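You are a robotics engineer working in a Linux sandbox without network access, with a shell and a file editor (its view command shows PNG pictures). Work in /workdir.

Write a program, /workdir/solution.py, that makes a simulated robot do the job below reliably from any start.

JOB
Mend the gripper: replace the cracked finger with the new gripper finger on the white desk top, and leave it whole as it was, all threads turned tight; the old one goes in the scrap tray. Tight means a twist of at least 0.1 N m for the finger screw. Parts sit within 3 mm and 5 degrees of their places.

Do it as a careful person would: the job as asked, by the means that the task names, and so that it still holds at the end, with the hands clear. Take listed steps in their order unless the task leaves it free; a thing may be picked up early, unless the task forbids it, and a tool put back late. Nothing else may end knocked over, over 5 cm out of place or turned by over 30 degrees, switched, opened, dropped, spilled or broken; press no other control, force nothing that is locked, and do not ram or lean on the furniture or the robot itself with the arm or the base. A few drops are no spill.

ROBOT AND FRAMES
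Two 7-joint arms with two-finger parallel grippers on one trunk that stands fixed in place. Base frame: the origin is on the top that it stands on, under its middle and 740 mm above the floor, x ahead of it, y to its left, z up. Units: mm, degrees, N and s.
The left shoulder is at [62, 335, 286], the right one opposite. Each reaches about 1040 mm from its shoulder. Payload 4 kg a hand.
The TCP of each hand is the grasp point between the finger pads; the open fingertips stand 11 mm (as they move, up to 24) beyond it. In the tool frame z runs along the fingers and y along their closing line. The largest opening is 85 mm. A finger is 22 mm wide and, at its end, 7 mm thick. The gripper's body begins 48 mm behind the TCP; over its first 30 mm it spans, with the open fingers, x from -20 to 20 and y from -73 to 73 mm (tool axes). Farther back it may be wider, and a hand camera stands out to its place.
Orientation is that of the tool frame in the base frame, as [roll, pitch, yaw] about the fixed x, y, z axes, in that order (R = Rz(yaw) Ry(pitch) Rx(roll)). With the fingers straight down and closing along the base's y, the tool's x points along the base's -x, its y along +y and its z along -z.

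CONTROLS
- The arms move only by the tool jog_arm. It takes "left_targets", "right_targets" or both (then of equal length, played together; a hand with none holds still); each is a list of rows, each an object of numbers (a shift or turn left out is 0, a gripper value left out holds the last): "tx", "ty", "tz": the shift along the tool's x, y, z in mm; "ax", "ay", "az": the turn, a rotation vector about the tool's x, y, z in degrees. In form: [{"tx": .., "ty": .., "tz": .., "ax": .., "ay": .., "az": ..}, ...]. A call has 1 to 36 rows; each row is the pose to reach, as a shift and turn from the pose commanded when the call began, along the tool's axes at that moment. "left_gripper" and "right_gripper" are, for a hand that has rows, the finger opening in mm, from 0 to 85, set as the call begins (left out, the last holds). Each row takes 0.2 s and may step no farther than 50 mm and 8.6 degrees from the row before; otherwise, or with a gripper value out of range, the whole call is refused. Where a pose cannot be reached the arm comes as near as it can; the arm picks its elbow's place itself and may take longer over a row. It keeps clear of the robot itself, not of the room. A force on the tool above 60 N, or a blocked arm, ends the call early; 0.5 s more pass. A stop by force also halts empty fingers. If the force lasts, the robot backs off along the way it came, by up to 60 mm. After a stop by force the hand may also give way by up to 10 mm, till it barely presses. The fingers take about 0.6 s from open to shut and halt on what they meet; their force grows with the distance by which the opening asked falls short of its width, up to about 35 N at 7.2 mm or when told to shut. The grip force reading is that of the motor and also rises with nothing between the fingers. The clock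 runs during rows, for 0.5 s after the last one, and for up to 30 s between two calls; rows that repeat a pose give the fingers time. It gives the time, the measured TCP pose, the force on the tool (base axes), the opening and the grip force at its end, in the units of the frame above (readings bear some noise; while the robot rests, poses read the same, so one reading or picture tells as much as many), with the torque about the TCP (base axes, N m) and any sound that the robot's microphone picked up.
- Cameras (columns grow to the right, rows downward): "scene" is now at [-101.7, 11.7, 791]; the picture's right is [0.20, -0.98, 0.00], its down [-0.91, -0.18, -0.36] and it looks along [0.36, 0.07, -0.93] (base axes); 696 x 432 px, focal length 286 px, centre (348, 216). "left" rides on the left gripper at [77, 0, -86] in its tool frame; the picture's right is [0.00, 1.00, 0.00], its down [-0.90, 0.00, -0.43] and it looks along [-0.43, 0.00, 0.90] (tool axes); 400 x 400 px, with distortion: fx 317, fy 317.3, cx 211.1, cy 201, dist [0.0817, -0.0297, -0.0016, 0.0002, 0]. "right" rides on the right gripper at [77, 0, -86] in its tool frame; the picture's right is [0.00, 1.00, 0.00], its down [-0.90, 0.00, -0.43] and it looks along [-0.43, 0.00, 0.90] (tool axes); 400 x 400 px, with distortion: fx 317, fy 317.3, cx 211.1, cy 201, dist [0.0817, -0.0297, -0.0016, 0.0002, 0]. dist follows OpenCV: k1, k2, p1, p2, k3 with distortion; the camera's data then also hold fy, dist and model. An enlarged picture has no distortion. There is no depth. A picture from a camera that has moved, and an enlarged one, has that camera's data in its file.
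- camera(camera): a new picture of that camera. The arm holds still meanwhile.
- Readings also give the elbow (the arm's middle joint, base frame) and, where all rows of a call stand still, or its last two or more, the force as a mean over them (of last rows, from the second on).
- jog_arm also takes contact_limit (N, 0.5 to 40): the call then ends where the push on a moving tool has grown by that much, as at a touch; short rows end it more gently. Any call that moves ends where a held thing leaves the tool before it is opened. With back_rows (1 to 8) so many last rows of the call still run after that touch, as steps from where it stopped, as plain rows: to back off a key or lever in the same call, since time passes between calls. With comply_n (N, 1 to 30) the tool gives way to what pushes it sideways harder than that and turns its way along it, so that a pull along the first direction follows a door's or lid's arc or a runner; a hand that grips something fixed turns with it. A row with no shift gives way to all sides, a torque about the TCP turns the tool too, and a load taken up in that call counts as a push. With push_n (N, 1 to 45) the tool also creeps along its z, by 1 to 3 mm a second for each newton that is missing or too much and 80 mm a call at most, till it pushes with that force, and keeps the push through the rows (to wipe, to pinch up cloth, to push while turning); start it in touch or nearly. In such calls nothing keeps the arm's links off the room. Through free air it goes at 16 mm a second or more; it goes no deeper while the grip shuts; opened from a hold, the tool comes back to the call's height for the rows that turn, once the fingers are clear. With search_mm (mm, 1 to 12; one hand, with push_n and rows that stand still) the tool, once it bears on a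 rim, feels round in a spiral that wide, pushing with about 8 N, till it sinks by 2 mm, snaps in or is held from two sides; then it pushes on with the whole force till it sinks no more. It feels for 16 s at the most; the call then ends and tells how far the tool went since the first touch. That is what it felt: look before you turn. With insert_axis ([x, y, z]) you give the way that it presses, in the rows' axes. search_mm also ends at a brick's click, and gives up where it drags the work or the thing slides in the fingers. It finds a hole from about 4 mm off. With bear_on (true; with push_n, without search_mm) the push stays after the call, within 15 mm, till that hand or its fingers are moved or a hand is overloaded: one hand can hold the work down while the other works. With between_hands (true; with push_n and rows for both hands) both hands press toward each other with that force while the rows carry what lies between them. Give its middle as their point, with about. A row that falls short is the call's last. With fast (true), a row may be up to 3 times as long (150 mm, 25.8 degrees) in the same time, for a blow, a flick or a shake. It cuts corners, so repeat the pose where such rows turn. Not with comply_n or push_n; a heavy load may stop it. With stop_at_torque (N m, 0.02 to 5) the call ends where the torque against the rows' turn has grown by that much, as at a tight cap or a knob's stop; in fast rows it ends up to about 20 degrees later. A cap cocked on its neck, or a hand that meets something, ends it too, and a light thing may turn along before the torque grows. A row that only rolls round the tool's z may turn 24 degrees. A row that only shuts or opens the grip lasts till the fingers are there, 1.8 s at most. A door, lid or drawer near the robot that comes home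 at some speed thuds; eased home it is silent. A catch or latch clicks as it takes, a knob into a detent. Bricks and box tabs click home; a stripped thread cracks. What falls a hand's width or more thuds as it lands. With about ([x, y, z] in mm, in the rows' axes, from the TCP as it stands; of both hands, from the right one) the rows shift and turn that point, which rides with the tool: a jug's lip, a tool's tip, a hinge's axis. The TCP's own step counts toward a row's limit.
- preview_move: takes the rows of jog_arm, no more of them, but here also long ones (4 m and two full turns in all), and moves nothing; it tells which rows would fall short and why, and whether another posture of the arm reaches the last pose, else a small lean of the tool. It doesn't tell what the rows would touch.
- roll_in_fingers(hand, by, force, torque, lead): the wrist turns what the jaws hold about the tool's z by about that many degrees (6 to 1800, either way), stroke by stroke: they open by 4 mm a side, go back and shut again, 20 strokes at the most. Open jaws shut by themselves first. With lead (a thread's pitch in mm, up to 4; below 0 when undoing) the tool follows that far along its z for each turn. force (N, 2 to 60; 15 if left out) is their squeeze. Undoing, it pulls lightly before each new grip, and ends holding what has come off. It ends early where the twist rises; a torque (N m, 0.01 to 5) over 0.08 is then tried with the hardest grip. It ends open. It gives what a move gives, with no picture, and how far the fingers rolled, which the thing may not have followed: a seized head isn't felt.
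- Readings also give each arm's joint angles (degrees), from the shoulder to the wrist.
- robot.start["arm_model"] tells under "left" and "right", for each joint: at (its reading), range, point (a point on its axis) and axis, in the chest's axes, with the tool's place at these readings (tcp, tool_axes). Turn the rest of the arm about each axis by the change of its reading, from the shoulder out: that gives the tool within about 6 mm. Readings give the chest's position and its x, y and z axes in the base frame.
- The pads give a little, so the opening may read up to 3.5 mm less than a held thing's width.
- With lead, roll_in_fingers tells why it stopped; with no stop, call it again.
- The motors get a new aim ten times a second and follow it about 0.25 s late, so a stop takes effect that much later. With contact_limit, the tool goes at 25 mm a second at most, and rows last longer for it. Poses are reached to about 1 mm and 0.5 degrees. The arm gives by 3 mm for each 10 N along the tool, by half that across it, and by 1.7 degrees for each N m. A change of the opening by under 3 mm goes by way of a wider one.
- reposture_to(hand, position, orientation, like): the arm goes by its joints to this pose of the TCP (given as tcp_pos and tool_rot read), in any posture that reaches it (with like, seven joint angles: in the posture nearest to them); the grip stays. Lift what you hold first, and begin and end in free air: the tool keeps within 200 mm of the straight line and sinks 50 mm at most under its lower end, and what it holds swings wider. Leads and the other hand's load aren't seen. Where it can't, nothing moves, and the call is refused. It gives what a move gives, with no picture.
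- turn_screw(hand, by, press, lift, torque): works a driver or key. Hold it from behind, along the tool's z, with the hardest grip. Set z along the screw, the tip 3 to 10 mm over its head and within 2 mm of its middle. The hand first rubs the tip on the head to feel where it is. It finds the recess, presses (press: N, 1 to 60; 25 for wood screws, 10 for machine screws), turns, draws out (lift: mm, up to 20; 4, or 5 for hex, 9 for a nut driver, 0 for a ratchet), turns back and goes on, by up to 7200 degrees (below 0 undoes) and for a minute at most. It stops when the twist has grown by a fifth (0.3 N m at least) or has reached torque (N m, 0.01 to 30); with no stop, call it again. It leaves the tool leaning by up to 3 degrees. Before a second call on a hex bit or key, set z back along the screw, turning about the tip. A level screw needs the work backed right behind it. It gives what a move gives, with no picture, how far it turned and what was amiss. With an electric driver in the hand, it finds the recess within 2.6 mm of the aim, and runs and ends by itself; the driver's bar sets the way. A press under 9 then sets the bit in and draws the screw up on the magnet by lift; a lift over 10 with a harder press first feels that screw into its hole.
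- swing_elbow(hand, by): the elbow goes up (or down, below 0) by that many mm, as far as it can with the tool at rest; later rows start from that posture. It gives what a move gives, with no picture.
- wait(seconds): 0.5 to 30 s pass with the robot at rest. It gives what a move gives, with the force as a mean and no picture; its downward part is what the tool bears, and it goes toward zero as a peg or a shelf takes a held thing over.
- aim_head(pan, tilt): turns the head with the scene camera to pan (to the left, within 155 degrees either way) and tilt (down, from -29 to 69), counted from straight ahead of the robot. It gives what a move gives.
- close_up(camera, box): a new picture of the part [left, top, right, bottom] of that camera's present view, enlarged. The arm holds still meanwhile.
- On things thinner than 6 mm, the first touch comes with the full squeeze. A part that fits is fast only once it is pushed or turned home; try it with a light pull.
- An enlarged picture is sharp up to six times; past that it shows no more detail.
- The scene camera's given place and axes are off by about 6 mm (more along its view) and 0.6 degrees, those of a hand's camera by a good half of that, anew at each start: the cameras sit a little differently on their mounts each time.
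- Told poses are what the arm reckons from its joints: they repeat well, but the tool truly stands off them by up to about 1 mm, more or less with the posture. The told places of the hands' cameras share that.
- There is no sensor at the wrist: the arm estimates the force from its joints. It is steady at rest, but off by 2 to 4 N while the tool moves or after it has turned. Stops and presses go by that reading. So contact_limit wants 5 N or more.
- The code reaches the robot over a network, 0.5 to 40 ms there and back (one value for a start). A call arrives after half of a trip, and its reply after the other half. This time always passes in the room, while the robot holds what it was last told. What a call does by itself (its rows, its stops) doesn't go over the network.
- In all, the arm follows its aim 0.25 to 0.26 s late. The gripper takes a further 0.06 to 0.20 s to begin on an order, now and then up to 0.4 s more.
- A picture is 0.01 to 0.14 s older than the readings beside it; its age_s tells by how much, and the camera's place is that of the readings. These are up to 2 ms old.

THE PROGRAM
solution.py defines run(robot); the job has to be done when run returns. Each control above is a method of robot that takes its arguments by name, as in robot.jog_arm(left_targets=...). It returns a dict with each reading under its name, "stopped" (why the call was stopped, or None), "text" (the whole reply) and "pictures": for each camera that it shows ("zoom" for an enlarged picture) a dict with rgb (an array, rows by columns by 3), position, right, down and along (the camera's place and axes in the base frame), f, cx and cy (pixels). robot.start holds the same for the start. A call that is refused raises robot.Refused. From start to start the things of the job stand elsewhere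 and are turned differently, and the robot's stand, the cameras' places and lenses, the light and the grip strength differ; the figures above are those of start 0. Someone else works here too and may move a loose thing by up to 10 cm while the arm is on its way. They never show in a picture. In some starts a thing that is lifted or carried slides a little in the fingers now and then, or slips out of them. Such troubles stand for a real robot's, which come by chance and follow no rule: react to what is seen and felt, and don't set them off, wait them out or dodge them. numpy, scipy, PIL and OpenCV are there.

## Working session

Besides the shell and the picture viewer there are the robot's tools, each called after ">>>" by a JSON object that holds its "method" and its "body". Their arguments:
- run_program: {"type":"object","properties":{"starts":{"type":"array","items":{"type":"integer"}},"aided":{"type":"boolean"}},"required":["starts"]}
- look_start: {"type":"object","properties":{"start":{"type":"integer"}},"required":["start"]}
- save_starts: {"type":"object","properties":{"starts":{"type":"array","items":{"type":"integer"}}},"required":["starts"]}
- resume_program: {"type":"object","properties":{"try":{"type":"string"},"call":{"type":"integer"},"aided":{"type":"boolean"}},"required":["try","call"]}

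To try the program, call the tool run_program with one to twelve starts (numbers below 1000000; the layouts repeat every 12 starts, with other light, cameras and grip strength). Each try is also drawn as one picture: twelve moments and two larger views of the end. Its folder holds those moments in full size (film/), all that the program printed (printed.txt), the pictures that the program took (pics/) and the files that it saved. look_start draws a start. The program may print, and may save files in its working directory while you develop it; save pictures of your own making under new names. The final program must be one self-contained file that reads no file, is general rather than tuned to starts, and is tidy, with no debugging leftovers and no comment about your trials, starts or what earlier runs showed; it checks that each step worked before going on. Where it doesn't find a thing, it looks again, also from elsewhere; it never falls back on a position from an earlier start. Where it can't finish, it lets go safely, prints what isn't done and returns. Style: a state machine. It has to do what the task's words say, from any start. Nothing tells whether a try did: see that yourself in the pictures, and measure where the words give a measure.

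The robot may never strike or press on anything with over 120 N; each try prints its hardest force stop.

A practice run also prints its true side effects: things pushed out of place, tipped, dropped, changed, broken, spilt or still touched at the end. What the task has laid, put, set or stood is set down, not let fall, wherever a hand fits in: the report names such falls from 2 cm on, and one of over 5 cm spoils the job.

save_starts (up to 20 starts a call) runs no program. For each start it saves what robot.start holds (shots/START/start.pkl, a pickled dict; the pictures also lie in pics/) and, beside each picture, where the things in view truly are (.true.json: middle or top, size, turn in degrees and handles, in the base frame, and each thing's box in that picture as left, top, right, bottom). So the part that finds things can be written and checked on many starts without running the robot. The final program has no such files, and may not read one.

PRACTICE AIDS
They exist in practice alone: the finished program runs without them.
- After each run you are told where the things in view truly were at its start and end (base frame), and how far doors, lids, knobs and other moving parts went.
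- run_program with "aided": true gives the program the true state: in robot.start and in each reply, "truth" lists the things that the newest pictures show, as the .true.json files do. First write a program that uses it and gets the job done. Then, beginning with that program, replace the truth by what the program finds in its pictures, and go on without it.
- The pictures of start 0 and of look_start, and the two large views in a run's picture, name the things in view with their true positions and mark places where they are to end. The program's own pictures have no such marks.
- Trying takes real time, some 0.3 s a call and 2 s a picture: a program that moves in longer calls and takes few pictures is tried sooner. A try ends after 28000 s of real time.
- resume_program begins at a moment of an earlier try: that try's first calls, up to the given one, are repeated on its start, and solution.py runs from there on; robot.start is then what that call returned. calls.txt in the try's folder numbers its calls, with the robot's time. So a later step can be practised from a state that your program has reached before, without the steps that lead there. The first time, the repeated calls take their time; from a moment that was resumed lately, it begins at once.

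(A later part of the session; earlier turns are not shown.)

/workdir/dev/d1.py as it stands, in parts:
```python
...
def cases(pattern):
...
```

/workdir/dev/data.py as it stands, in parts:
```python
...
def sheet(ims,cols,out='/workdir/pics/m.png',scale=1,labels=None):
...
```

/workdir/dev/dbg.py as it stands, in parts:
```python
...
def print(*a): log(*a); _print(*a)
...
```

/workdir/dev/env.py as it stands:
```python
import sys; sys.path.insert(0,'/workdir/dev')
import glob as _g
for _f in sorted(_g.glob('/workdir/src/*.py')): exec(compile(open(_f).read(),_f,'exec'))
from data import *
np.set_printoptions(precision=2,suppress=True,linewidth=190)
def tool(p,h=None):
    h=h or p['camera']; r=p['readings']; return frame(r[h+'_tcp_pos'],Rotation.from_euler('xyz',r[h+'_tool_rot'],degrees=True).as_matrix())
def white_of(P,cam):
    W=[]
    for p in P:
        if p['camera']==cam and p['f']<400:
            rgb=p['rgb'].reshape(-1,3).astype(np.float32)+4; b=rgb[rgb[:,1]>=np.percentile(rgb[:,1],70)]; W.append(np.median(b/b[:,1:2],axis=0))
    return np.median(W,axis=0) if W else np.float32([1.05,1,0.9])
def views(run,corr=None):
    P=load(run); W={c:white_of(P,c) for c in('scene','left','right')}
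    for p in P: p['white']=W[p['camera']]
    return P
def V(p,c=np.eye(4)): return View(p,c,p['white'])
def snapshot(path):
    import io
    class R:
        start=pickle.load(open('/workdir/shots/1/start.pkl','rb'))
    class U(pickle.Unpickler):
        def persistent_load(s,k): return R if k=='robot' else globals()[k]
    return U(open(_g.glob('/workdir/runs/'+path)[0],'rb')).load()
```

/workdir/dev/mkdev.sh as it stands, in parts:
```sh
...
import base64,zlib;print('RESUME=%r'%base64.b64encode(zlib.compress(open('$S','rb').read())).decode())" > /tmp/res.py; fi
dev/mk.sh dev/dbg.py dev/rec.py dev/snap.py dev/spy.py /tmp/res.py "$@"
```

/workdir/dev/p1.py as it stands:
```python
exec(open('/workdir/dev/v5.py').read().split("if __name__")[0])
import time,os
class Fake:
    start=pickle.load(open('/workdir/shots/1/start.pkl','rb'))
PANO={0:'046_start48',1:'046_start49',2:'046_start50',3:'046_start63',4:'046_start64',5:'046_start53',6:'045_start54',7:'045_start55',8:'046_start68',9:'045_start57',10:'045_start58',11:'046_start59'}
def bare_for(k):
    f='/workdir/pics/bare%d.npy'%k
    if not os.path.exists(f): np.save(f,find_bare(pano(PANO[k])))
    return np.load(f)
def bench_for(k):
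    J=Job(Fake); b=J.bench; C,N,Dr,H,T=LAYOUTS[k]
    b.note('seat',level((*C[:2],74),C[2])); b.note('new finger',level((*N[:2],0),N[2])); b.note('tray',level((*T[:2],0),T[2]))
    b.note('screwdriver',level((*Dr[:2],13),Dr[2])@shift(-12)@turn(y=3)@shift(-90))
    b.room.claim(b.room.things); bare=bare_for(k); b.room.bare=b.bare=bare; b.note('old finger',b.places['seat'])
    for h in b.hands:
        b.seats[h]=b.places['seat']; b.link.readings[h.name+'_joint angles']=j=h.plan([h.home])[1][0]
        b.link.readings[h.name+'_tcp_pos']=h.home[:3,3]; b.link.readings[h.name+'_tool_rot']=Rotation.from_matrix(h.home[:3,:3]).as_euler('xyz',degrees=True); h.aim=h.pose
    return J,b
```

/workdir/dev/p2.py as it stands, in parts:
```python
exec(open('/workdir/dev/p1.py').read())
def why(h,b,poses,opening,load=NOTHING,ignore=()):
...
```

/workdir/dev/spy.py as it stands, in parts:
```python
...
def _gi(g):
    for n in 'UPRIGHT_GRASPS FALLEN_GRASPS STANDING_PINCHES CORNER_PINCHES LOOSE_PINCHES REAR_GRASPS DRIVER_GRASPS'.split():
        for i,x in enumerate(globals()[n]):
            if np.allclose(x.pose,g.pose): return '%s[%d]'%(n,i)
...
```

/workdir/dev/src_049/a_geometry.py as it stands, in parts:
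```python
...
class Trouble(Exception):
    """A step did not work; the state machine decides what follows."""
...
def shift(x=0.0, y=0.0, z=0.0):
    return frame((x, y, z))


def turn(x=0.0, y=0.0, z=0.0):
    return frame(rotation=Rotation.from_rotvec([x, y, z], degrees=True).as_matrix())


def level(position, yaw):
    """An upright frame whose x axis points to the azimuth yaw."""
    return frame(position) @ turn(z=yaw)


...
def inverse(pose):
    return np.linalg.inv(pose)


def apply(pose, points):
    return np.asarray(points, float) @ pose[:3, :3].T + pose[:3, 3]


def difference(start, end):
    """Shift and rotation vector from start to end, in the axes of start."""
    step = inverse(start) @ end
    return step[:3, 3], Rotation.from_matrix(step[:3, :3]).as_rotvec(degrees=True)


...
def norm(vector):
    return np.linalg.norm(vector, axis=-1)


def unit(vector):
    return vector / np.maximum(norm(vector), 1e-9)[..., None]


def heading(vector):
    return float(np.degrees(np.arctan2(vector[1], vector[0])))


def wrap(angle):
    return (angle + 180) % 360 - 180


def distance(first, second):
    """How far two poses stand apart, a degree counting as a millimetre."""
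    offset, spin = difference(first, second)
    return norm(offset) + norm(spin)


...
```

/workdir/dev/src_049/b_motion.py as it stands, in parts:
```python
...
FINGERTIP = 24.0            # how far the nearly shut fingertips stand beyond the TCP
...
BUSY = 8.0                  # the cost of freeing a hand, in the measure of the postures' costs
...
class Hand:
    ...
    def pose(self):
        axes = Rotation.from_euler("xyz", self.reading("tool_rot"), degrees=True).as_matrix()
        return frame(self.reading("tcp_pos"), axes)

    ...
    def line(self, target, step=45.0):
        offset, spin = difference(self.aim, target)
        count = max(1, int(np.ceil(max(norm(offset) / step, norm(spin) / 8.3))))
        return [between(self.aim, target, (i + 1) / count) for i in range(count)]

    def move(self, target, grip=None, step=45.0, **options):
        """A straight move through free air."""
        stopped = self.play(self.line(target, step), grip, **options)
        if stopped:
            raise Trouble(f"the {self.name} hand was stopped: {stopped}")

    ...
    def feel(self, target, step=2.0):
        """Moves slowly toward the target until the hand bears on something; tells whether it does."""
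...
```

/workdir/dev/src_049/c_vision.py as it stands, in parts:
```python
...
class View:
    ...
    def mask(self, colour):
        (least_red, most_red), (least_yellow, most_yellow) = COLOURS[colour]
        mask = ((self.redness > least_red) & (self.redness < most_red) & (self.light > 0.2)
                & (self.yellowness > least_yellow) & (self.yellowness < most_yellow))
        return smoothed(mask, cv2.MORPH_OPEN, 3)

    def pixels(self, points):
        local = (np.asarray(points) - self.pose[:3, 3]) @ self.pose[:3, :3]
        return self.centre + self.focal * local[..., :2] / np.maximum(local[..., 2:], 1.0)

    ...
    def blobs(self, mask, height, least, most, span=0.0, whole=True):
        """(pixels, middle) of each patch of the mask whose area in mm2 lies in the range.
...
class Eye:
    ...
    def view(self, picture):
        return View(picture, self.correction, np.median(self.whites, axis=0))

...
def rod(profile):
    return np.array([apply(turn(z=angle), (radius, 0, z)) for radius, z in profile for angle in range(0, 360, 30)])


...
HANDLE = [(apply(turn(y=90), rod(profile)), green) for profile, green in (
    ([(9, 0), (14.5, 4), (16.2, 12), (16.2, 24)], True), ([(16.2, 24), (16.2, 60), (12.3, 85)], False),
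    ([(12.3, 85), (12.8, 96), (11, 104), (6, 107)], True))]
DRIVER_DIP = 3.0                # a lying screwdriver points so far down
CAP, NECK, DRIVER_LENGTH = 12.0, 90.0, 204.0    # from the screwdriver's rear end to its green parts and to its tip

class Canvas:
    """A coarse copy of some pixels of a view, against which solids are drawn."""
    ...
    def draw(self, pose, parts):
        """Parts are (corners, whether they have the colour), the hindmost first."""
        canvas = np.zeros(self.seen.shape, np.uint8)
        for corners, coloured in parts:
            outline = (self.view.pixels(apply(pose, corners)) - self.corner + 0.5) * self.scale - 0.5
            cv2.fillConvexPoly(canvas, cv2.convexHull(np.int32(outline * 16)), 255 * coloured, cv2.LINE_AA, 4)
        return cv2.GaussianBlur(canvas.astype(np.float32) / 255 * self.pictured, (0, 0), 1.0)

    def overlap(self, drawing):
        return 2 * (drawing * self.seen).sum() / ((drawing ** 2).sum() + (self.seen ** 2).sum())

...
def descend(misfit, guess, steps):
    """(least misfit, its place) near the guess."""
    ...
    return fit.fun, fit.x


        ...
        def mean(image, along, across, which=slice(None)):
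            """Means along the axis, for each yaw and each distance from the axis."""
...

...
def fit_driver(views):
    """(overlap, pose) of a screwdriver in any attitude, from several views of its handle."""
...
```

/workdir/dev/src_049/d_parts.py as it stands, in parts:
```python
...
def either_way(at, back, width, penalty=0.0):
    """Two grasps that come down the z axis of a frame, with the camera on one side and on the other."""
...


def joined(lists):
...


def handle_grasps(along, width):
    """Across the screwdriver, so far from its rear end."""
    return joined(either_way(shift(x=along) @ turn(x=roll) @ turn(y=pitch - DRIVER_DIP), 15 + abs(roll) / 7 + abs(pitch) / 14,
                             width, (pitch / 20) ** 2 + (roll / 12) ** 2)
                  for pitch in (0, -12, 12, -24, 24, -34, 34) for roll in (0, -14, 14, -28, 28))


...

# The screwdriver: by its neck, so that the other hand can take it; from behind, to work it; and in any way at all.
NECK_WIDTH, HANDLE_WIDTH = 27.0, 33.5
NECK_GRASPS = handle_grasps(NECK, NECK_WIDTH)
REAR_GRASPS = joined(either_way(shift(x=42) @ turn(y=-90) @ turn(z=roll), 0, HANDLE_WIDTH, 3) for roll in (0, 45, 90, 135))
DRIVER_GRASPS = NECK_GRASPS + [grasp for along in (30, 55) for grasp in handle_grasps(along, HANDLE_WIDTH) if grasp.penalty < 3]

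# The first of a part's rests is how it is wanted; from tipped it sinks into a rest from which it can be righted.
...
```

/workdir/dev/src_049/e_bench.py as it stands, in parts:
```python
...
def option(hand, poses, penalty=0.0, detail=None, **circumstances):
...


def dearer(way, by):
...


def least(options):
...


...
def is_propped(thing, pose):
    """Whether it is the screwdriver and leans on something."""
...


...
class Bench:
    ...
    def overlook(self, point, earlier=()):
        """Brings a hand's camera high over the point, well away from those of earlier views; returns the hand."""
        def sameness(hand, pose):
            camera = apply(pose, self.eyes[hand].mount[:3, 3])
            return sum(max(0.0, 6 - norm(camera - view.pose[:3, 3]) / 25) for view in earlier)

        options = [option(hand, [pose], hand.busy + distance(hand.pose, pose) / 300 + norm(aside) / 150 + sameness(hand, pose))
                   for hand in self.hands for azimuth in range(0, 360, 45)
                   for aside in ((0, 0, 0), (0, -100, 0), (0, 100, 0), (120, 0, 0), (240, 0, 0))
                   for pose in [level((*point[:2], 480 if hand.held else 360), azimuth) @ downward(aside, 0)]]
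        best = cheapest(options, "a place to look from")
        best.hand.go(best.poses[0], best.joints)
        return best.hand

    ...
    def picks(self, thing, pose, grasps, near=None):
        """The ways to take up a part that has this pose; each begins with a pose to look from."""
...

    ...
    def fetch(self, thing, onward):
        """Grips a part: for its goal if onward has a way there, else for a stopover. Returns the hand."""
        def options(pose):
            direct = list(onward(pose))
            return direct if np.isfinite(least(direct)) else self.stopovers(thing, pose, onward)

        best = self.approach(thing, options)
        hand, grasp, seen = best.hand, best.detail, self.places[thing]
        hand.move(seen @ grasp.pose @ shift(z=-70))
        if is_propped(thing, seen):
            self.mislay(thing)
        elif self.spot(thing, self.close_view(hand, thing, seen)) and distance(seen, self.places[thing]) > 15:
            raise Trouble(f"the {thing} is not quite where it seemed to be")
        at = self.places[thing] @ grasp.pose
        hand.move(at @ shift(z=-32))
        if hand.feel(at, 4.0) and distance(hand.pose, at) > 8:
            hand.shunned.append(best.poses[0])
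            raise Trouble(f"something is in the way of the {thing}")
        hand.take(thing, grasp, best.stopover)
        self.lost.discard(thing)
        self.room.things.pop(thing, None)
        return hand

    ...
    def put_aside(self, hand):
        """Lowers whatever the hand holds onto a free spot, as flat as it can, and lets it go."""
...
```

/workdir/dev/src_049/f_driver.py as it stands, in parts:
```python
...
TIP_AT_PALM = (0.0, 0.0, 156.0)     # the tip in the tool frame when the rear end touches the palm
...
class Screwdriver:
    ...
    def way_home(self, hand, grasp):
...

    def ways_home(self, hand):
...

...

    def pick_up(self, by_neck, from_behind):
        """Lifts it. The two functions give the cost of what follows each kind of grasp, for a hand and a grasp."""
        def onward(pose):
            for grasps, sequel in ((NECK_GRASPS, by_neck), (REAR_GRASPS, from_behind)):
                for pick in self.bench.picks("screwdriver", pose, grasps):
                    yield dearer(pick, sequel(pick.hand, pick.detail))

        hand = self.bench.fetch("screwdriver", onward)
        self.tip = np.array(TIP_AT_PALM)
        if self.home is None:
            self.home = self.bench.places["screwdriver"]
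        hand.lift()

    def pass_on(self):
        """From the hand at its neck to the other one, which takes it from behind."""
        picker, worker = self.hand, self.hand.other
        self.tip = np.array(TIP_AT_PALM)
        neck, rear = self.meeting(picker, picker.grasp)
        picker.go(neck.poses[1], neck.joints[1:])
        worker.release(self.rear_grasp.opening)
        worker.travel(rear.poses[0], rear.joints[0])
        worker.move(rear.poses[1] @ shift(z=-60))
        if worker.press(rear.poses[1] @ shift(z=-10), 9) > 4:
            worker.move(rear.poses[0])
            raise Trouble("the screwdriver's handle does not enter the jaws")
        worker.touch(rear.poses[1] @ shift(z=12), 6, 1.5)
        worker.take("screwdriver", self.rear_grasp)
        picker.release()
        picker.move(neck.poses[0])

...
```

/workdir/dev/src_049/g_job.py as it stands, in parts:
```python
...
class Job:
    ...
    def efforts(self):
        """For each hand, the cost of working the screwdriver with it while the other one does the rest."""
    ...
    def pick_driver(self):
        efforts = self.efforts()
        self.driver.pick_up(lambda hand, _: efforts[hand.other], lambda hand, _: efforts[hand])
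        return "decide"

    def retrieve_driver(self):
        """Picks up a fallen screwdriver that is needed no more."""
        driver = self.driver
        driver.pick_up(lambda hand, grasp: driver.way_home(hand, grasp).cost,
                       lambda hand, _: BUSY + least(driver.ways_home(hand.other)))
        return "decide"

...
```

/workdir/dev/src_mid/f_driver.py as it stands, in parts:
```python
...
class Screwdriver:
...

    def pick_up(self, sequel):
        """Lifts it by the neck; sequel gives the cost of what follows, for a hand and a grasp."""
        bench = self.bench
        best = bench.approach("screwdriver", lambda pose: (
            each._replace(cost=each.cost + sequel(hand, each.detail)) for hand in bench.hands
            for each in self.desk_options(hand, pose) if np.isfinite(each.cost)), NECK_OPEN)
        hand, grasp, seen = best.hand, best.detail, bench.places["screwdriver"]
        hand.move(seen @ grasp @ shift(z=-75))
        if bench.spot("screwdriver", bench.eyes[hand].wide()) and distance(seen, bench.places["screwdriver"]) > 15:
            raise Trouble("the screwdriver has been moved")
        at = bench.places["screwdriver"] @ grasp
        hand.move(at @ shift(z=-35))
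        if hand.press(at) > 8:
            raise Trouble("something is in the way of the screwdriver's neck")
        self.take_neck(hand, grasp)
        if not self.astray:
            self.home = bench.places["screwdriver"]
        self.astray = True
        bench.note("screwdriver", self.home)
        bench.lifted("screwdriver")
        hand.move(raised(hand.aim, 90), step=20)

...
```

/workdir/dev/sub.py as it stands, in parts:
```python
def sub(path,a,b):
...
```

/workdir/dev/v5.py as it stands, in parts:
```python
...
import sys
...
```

View /workdir/pics/m.png

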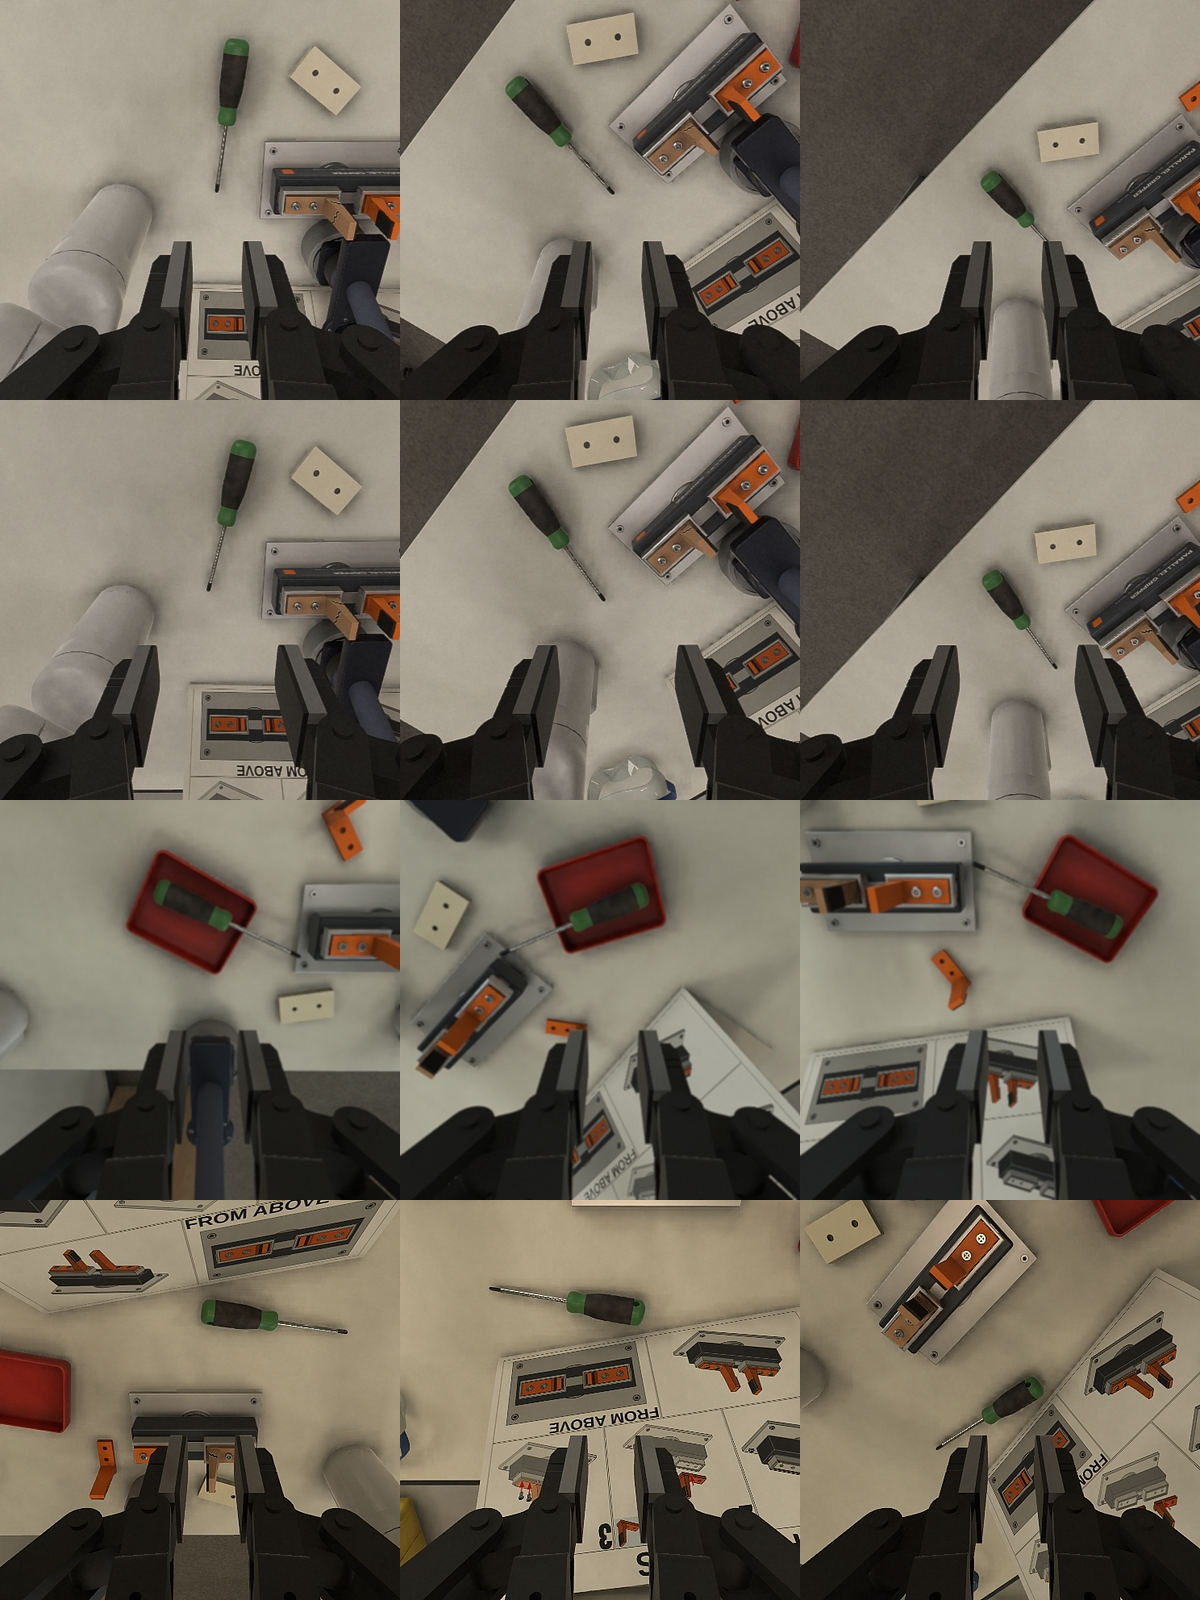

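```bash
cd /workdir; cat > dev/d2.py <<'E'
exec(open('/workdir/dev/d1.py').read().split("if __name__")[0])
def tpose(t):
    c=np.array(t['centre']); h=np.array(t['handles'][0]); ax=unit(c-h)
    return level(c,heading(ax))@turn(y=-np.degrees(np.arcsin(ax[2])))@shift(-102)
if __name__=='__main__':
    K=cases('051_*'); ims=[]
    for i in (0,8,10,13):
        run,n,vs,t,ps=K[i]; pose=tpose(t); print(run,n,t['centre'],t['handles'],pose[:3,0])
        for v,p in zip(vs,ps):
            im=cv2.resize(p['rgb'],None,fx=4,fy=4,interpolation=cv2.INTER_CUBIC); g=cv2.resize(v.mask('green').astype(np.uint8),None,fx=4,fy=4,interpolation=cv2.INTER_NEAREST)
            cv2.drawContours(im,cv2.findContours(g,cv2.RETR_LIST,cv2.CHAIN_APPROX_NONE)[0],-1,(255,255,0),1)
            for c,gr in HANDLE: cv2.polylines(im,[cv2.convexHull(np.int32((v.pixels(apply(pose,c))+.5)*4))],True,(255,0,255),1)
            m=np.int32(v.pixels(apply(pose,(60,0,0)))*4); im=np.pad(im,((250,250),(250,250),(0,0)))
            ims.append(im[m[1]+50:m[1]+450,m[0]+50:m[0]+450])
    sheet(ims,3)
E
python3 dev/d2.py
```

```text
051_start48 92 [194.0, 170.0, 13.0] [[251.0, 167.0, 16.0]] [-1.    0.05 -0.05]
051_start50 69 [271.0, -161.0, 8.0] [[276.0, -217.0, 15.0]] [-0.09  0.99 -0.12]
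051_start55 75 [263.0, 14.0, 15.0] [[307.0, -21.0, 15.0]] [-0.78  0.62  0.  ]
051_start63 70 [207.0, -26.0, 29.0] [[227.0, 27.0, 22.0]] [-0.35 -0.93  0.12]
```

View /workdir/pics/m.png

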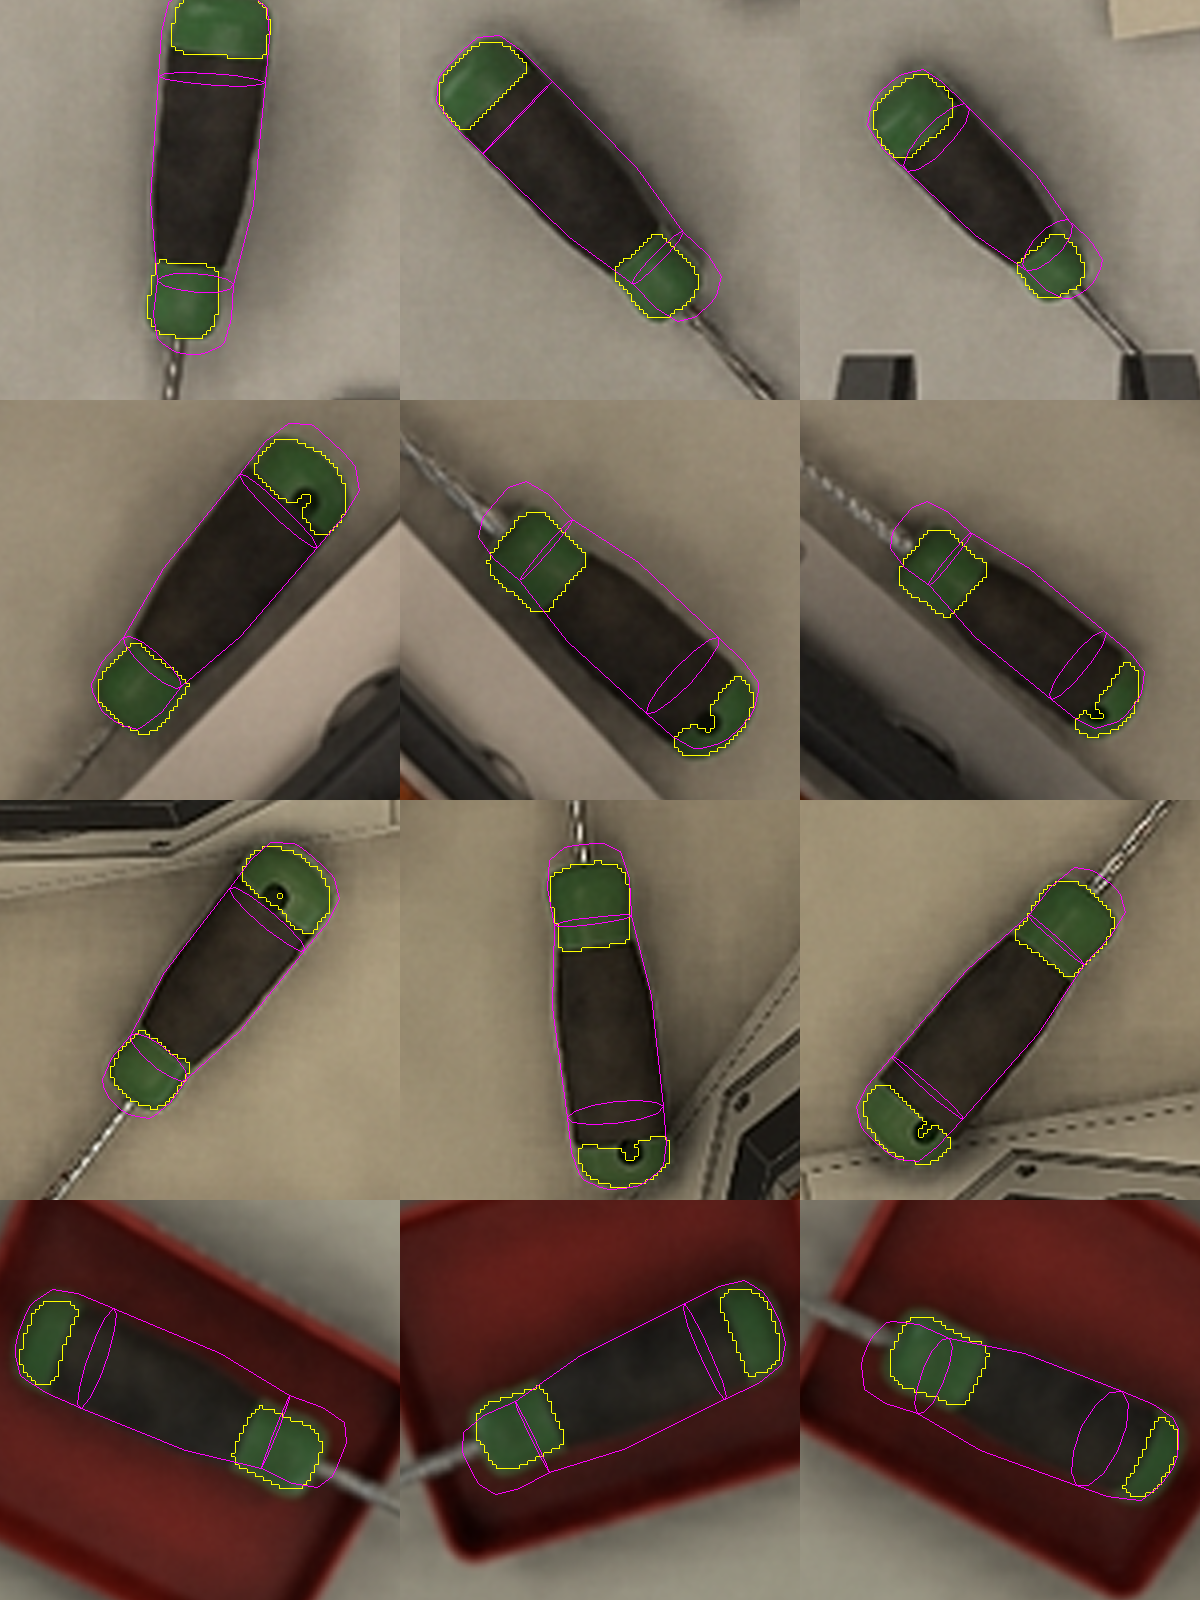

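```bash
cd /workdir; cat > dev/d3.py <<'E'
exec(open('/workdir/dev/d2.py').read().split("if __name__")[0])
K=cases('051_*')
def model(c,n0,n1,rc,rn):
    return [(apply(turn(y=90), rod(profile)), green) for profile, green in (
    ([(9, 0), (rc-2, 4), (rc, min(12,c-1)), (rc, c)], True), ([(rc, c), (rc, 55), (rn-.5, n0)], False),
    ([(rn-.5, n0), (rn, (n0+n1)/2), (rn-1.5, n1-3), (6, n1)], True))]
use=[K[i] for i in (0,3,8,10,11,12,17,18)]
CV=[[Canvas(v,np.vstack([p for p,_ in v.blobs(v.mask('green'),60,20,4000,whole=False)]),70) for v in k[2]] for k in use]
def lack(H,cvs,pose):
    return np.mean([1-c.overlap(c.draw(pose,sorted(H,key=lambda p:-norm(apply(pose,p[0].mean(0))-c.view.pose[:3,3])))) for c in cvs])
P=lambda v: level(v[:3],v[3])@turn(y=v[4])@shift(-50)
X=[np.r_[apply(tpose(k[3]),(50,0,0)),k[3]['yaw'],3] for k in use]
m=np.array([15.5,78.5,101.5,16,12.8])
for it in range(3):
    H=model(*m)
    R=[descend(lambda v:lack(H,c,P(v)),x,(2,2,3,3,4)) for c,x in zip(CV,X)]; X=[r[1] for r in R]
    print(m,[round(1-r[0],2) for r in R],'dip',np.round([x[4] for x in X],1),'z',np.round([x[2] for x in X],1),'along',np.round([apply(inverse(tpose(k[3])),x[:3])[0] for k,x in zip(use,X)],1))
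    m=descend(lambda m:np.mean([lack(model(*m),c,P(x)) for c,x in zip(CV,X)]),m,(1,1,1,.5,.5))[1]
print(m)
E
time python3 dev/d3.py
```

```text
Traceback (most recent call last):
  File "/workdir/dev/d3.py", line 1, in <module>
    exec(open('/workdir/dev/d2.py').read().split("if __name__")[0])
    ~~~~^^^^^^^^^^^^^^^^^^^^^^^^^^^^^^^^^^^^^^^^^^^^^^^^^^^^^^^^^^^
  File "<string>", line 1
    exec(open('/workdir/dev/d1.py').read().split("
                                                 ^
SyntaxError: unterminated string literal (detected at line 1)

real	0m0.058s
user	0m0.027s
sys	0m0.009s
```

```bash
cd /workdir; python3 - <<'E'
a=open('dev/d1.py').read().split("if __name")[0]
b=open('dev/d2.py').read().split('\n',1)[1].split("if __name")[0]
open('dev/dlib.py','w').write(a+b)
s=open('dev/d3.py').read().split('\n',1)[1]
open('dev/d3.py','w').write("exec(open('/workdir/dev/dlib.py').read())\n"+s)
E
time python3 dev/d3.py
```

```text
[ 15.5  78.5 101.5  16.   12.8] [np.float64(0.95), np.float64(0.96), np.float64(0.91), np.float64(0.97), np.float64(0.96), np.float64(0.97), np.float64(0.97), np.float64(0.97)] dip [ 5.4  4.5 -0.4  2.5  0.6  5.4  0.6  0.8] z [16.6 15.8 20.9 14.2 14.8 15.4 15.4 16.8] along [50.2 51.  49.7 50.5 49.2 48.8 48.5 49.6]
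[ 16.12  76.75 100.84  14.87  11.78] [np.float64(0.98), np.float64(0.98), np.float64(0.93), np.float64(0.98), np.float64(0.98), np.float64(0.98), np.float64(0.99), np.float64(0.98)] dip [ 3.4  2.7 -0.6  1.8  0.6  3.   0.6  1.4] z [18.5 17.8 23.2 15.5 16.1 15.9 17.2 18.4] along [50.3 51.  50.3 50.9 49.6 49.5 49.1 49.9]
[ 16.13  76.12 100.08  14.89  11.65] [np.float64(0.98), np.float64(0.98), np.float64(0.94), np.float64(0.99), np.float64(0.98), np.float64(0.98), np.float64(0.99), np.float64(0.98)] dip [ 2.9  2.  -0.4  1.   0.4  2.   1.   1.6] z [19.  18.2 23.8 16.1 16.  16.2 17.8 19.3] along [50.5 51.2 50.7 51.2 50.  49.7 49.4 50.1]
[15.84 75.84 99.65 14.95 11.57]
real	0m8.851s
user	0m8.621s
sys	0m0.236s
```

```bash
cd /workdir; cat dev/sub.py; python3 - <<'E'
import sys; sys.path.insert(0,'dev')
from sub import sub
sub('src/c_vision.py','''    ([(9, 0), (14.5, 4), (16.2, 12), (16.2, 24)], True), ([(16.2, 24), (16.2, 60), (12.3, 85)], False),
    ([(12.3, 85), (12.8, 96), (11, 104), (6, 107)], True))]''','''    ([(9, 0), (13, 4), (15, 12), (15, 16)], True), ([(15, 16), (15, 55), (11.3, 76)], False),
    ([(11.3, 76), (11.8, 88), (10.3, 97), (6, 100)], True))]''')
sub('src/c_vision.py',"CAP, NECK, DRIVER_LENGTH = 12.0, 90.0, 204.0","CAP, NECK, DRIVER_LENGTH = 9.0, 90.0, 204.0")
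E
grep -n "CAP" src/*.py; cat > dev/d4.py <<'E'
exec(open('/workdir/dev/dlib.py').read())
for run,n,vs,t,ps in cases(sys.argv[1]):
    t0=__import__('time').time(); s,pose=fit_driver(vs)
    print(run,n,round(s,2),'d',t and apply(inverse(tpose(t)),apply(pose,(50,0,0)))-(50,0,0),'yaw',t and round(wrap(heading(pose[:3,0])-t['yaw'])),'dip',round(-np.degrees(np.arcsin(pose[2,0]))),t and round(-np.degrees(np.arcsin(tpose(t)[2,0]))),'z',apply(pose,[(CAP,0,0),(NECK,0,0)])[:,2].round(),is_propped('screwdriver',pose),round(__import__('time').time()-t0,1))
E
python3 dev/d4.py '0[45]*'
```

```text
def sub(path,a,b):
    path='/workdir/src/'+path if '/' not in path else path
    s=open(path).read(); assert s.count(a)==1,(path,a,s.count(a)); open(path,'w').write(s.replace(a,b))
src/c_vision.py:163:CAP, NECK, DRIVER_LENGTH = 9.0, 90.0, 204.0    # from the screwdriver's rear end to its green parts and to its tip
src/c_vision.py:316:        return level(values[:3], values[3]) @ turn(y=values[4]) @ shift(x=-CAP)
src/e_bench.py:45:    return thing == "screwdriver" and apply(pose, [(CAP, 0, -3), (NECK, 0, 0)])[:, 2].max() > 20
051_start48 92 0.97 d [ 0.5  -1.62  1.84] yaw -4 dip 7 3 z [22. 13.] False 0.8
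051_start48 111 0.98 d [ 2.23 -1.52 -0.26] yaw -3 dip 0 3 z [15. 16.] False 0.7
051_start48 130 0.97 d [ 1.63 -1.94 -0.06] yaw -2 dip 0 3 z [15. 16.] False 0.8
051_start48 149 0.97 d [ 1.46 -0.89 -0.13] yaw -3 dip 6 3 z [20. 12.] False 0.7
051_start48 168 0.97 d [ 0.76 -1.67  1.54] yaw -3 dip 6 3 z [22. 13.] False 0.7
051_start48 187 0.98 d [ 2.2  -1.66 -0.48] yaw -3 dip 0 3 z [15. 15.] False 0.5
051_start48 206 0.97 d [ 2.08 -1.56 -1.97] yaw -3 dip 5 3 z [17. 10.] False 0.5
051_start48 225 0.97 d [ 1.66 -1.31  0.62] yaw -3 dip 6 3 z [21. 12.] False 0.5
051_start50 69 0.92 d [ 0.83  1.32 13.6 ] yaw 2 dip 10 7 z [35. 21.] True 1.0
051_start50 88 0.88 d [-2.34 -0.47 14.54] yaw 0 dip 11 7 z [37. 22.] True 0.5
051_start55 75 0.97 d [ 1.17 -1.05  0.71] yaw 1 dip 6 0 z [20. 12.] False 0.9
051_start55 115 0.98 d [ 0.22 -0.76  0.72] yaw -3 dip 0 7 z [15. 15.] False 0.6
051_start55 155 0.97 d [-0.62 -0.77 -1.57] yaw -3 dip 6 6 z [19. 11.] False 0.5
051_start63 70 0.96 d [ 0.66 -2.55 -0.13] yaw -4 dip -11 -7 z [15. 30.] True 0.9
051_start63 94 0.97 d [ 0.86 -1.08  0.46] yaw -1 dip -10 -3 z [15. 28.] True 0.7
051_start63 114 0.96 d [ 1.38 -1.47  0.99] yaw 0 dip -10 -3 z [15. 29.] True 0.8
051_start64 129 0.76 d [ 0.92 -1.31  0.33] yaw 0 dip 6 5 z [21. 12.] False 0.8
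051_start68 75 0.98 d [-0.8   0.66  1.34] yaw -2 dip 7 1 z [23. 14.] True 0.4
051_start68 101 0.98 d [-0.22 -1.07 -0.18] yaw 3 dip 7 3 z [22. 13.] False 0.7
051_start68 133 0.98 d [1.94 1.19 1.47] yaw 3 dip -11 -8 z [15. 30.] True 0.5
051_start68 158 0.93 d [-0.3  -0.95 -2.54] yaw 0 dip 13 12 z [49. 30.] True 0.7
```

```bash
cd /workdir; grep -E "^CAL" runs/051_start50/log.txt; cat > dev/d5.py <<'E'
exec(open('/workdir/dev/dlib.py').read())
ims=[]
for run,n,vs,t,ps in cases('051_start50'):
    s,pose=fit_driver(vs); print([(p['camera'],v.pose[:3,3].round()) for p,v in zip(ps,vs)],t)
    for v,p in zip(vs,ps):
        im=cv2.resize(p['rgb'],None,fx=4,fy=4,interpolation=cv2.INTER_CUBIC); g=cv2.resize(v.mask('green').astype(np.uint8),None,fx=4,fy=4,interpolation=cv2.INTER_NEAREST)
        cv2.drawContours(im,cv2.findContours(g,cv2.RETR_LIST,cv2.CHAIN_APPROX_NONE)[0],-1,(255,255,0),1)
        for c,gr in HANDLE: cv2.polylines(im,[cv2.convexHull(np.int32((v.pixels(apply(pose,c))+.5)*4))],True,(255,0,255),1)
        m=np.int32(v.pixels(apply(pose,(60,0,0)))*4); im=np.pad(im,((250,250),(250,250),(0,0)))
        ims.append(im[m[1]+50:m[1]+450,m[0]+50:m[0]+450])
sheet(ims,3)
E
python3 dev/d5.py
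```

```text
CAL right None [0. 0. 0. 0. 0. 0.]
CAL left [ 190.4 -268.4   74. ] yaw -89.8 tilt 0 [-0.09 -0.21  0.85  0.25 -0.32 -0.12]
[('right', array([ 324., -233.,  446.])), ('right', array([262., -88., 447.])), ('right', array([411., -67., 446.]))] {'name': 'cross screwdriver', 'centre': [271.0, -161.0, 8.0], 'size': [204.0, 34.0, 31.0], 'yaw': 96.0, 'tilt': 173, 'foot_top_z': [-20.0, 35.0], 'handles': [[276.0, -217.0, 15.0]]}
[('right', array([ 345., -177.,  446.])), ('right', array([ 201., -210.,  447.])), ('right', array([132., -78., 446.]))] {'name': 'cross screwdriver', 'centre': [268.0, -161.0, 8.0], 'size': [204.0, 34.0, 31.0], 'yaw': 96.0, 'tilt': 157, 'foot_top_z': [-24.0, 40.0], 'handles': [[275.0, -217.0, 15.0]]}
```

View /workdir/pics/m.png

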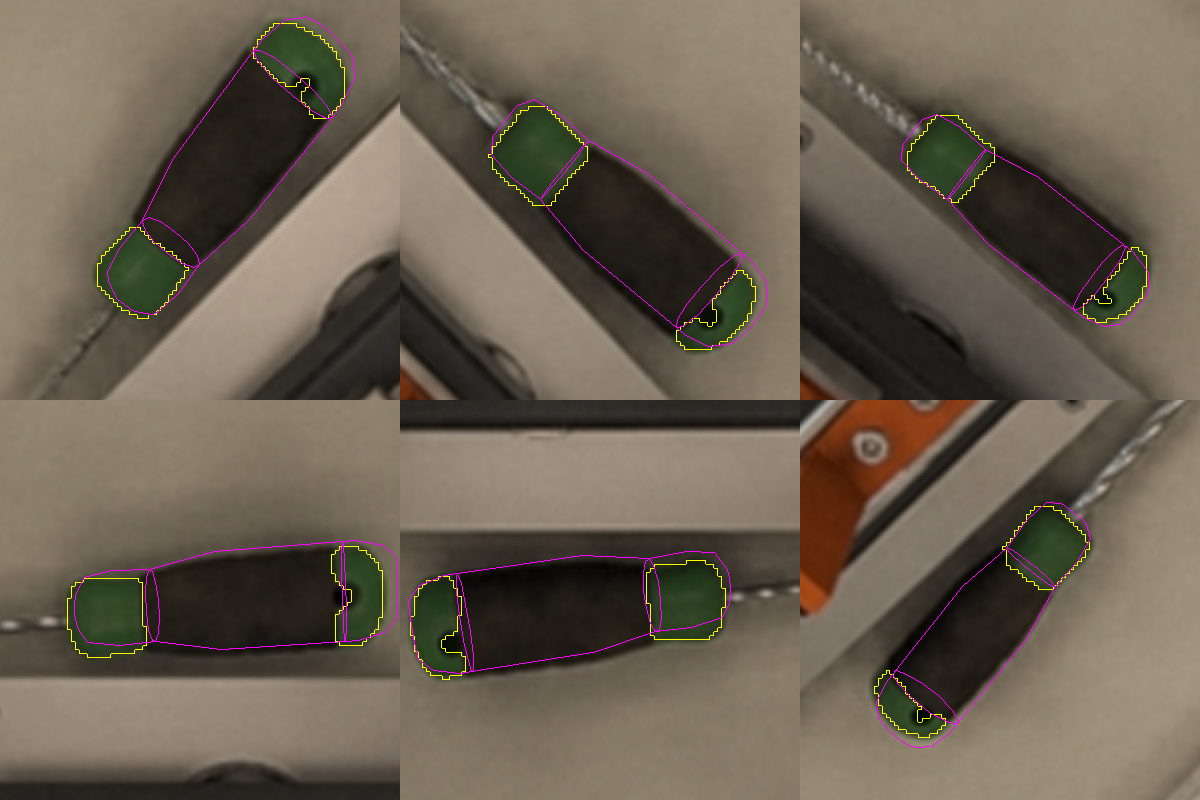

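```bash
cd /workdir; python3 - <<'E'
import sys; sys.path.insert(0,'dev')
from sub import sub
sub('e_bench.py','[(CAP, 0, -3), (NECK, 0, 0)])[:, 2].max() > 20','[(CAP, 0, -5), (NECK, 0, 0)])[:, 2].max() > 21')
sub('e_bench.py','''        options = [option(hand, [pose], hand.busy + distance(hand.pose, pose) / 300 + norm(aside) / 150 + sameness(hand, pose))
''','''        options = [option(hand, [pose], hand.busy + 3 * (hand not in self.seats) + sameness(hand, pose)
                          + distance(hand.pose, pose) / 300 + norm(aside) / 150)
''')
sub('e_bench.py','''            direct = list(onward(pose))
''','''            direct = [] if is_propped(thing, pose) else list(onward(pose))
''')
sub('e_bench.py','''        if hand.feel(at, 4.0) and distance(hand.pose, at) > 8:
''','''        if hand.feel(at @ shift(z=10 * is_propped(thing, seen)), 4.0) and difference(hand.pose, at)[0][2] > 8:
''')
sub('d_parts.py','''    return joined(either_way(shift(x=along) @ turn(x=roll) @ turn(y=pitch - DRIVER_DIP), 15 + abs(roll) / 7 + abs(pitch) / 14,
                             width, (pitch / 20) ** 2 + (roll / 12) ** 2)
''','''    back = FINGERTIP - min(width, 9)
    return joined(either_way(shift(x=along) @ turn(x=roll) @ turn(y=pitch - DRIVER_DIP), back + abs(roll) / 7 + abs(pitch) / 14,
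                             width, penalty + (pitch / 20) ** 2 + (roll / 12) ** 2)
''')
sub('d_parts.py','def handle_grasps(along, width):','def driver_grasps(along, width, penalty=0.0):')
sub('d_parts.py','''# The screwdriver: by its neck, so that the other hand can take it; from behind, to work it; and in any way at all.
NECK_WIDTH, HANDLE_WIDTH = 27.0, 33.5
NECK_GRASPS = handle_grasps(NECK, NECK_WIDTH)
REAR_GRASPS = joined(either_way(shift(x=42) @ turn(y=-90) @ turn(z=roll), 0, HANDLE_WIDTH, 3) for roll in (0, 45, 90, 135))
DRIVER_GRASPS = NECK_GRASPS + [grasp for along in (30, 55) for grasp in handle_grasps(along, HANDLE_WIDTH) if grasp.penalty < 3]
''','''# The screwdriver: by its neck, so that the other hand can take it; a fallen one also by its grip or its shaft.
NECK_WIDTH, HANDLE_WIDTH, SHAFT_WIDTH = 27.0, 33.5, 6.5
NECK_GRASPS = driver_grasps(NECK, NECK_WIDTH)
DRIVER_GRASPS = joined([NECK_GRASPS, driver_grasps(22, HANDLE_WIDTH), driver_grasps(52, HANDLE_WIDTH),
                        driver_grasps(130, SHAFT_WIDTH, 6), driver_grasps(170, SHAFT_WIDTH, 9)])
''')
sub('f_driver.py','''    def pick_up(self, by_neck, from_behind):
        """Lifts it. The two functions give the cost of what follows each kind of grasp, for a hand and a grasp."""
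        def onward(pose):
            for grasps, sequel in ((NECK_GRASPS, by_neck), (REAR_GRASPS, from_behind)):
                for pick in self.bench.picks("screwdriver", pose, grasps):
                    yield dearer(pick, sequel(pick.hand, pick.detail))

        hand = self.bench.fetch("screwdriver", onward)
        self.tip = np.array(TIP_AT_PALM)
''','''    def pick_up(self, sequel):
        """Lifts it by the neck; sequel gives the cost of what follows, for a hand and a grasp."""
        hand = self.bench.fetch("screwdriver", lambda pose: [
            dearer(pick, sequel(pick.hand, pick.detail)) for pick in self.bench.picks("screwdriver", pose, NECK_GRASPS)])
''')
sub('f_driver.py','''            worker.move(rear.poses[0])
            raise Trouble("the screwdriver's handle does not enter the jaws")''','''            worker.move(rear.poses[0])
            self.bench.put_aside(picker)
            raise Trouble("the screwdriver's handle did not enter the jaws")''')
sub('g_job.py','self.driver.pick_up(lambda hand, _: efforts[hand.other], lambda hand, _: efforts[hand])','self.driver.pick_up(lambda hand, _: efforts[hand.other])')
sub('g_job.py','''        driver = self.driver
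        driver.pick_up(lambda hand, grasp: driver.way_home(hand, grasp).cost,
                       lambda hand, _: BUSY + least(driver.ways_home(hand.other)))
''','''        driver = self.driver
        passed = {hand: 3 * BUSY + least(driver.ways_home(hand)) for hand in self.bench.hands}
        driver.pick_up(lambda hand, grasp: min(driver.way_home(hand, grasp).cost, passed[hand]))
''')
sub('dev/spy.py',"LOOSE_PINCHES REAR_GRASPS DRIVER_GRASPS","LOOSE_PINCHES DRIVER_GRASPS")
E
grep -n "def lay_driver" -A8 src/g_job.py
```

```text
197:    def lay_driver(self):
198-        driver = self.driver
199-        if not np.isfinite(driver.way_home(driver.hand, driver.hand.grasp).cost):
200-            driver.pass_on()
201-            driver.pass_back()
202-        driver.lay_down()
203-        return "decide"
204-
205-    def undo_screws(self):
```

```bash
cd /workdir; cat > dev/p8.py <<'E'
exec(open('/workdir/dev/p1.py').read())
ims=[]
for k in (0,1,2,4,7,8):
    J,b=bench_for(k); m=b.room.bare
    im=cv2.applyColorMap(np.uint8(np.clip(m*2,0,255)),cv2.COLORMAP_VIRIDIS)[...,::-1].copy()
    im[b.room.remote<0]//=2
    im=cv2.resize(im[::-1,::-1],None,fx=1.6,fy=1.6); px=lambda p:(int((800-p[1])/5*1.6),int((900-p[0])/5*1.6))
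    for h in b.hands:
        cv2.circle(im,px(h.arm.shoulder),14,(255,255,255),1)
        for p in h.parkings: cv2.circle(im,px(p[:3,3]),3,(255,0,0),-1)
    for t,p in b.places.items(): cv2.putText(im,t[:2],px(p[:3,3]),0,.4,(255,255,255))
    for y in b.room.sides: cv2.line(im,px((-400,y)),px((900,y)),(255,128,0))
    ims.append(im)
sheet(ims,3,labels=(0,1,2,4,7,8))
E
python3 dev/p8.py
```

```text
(no output)
```

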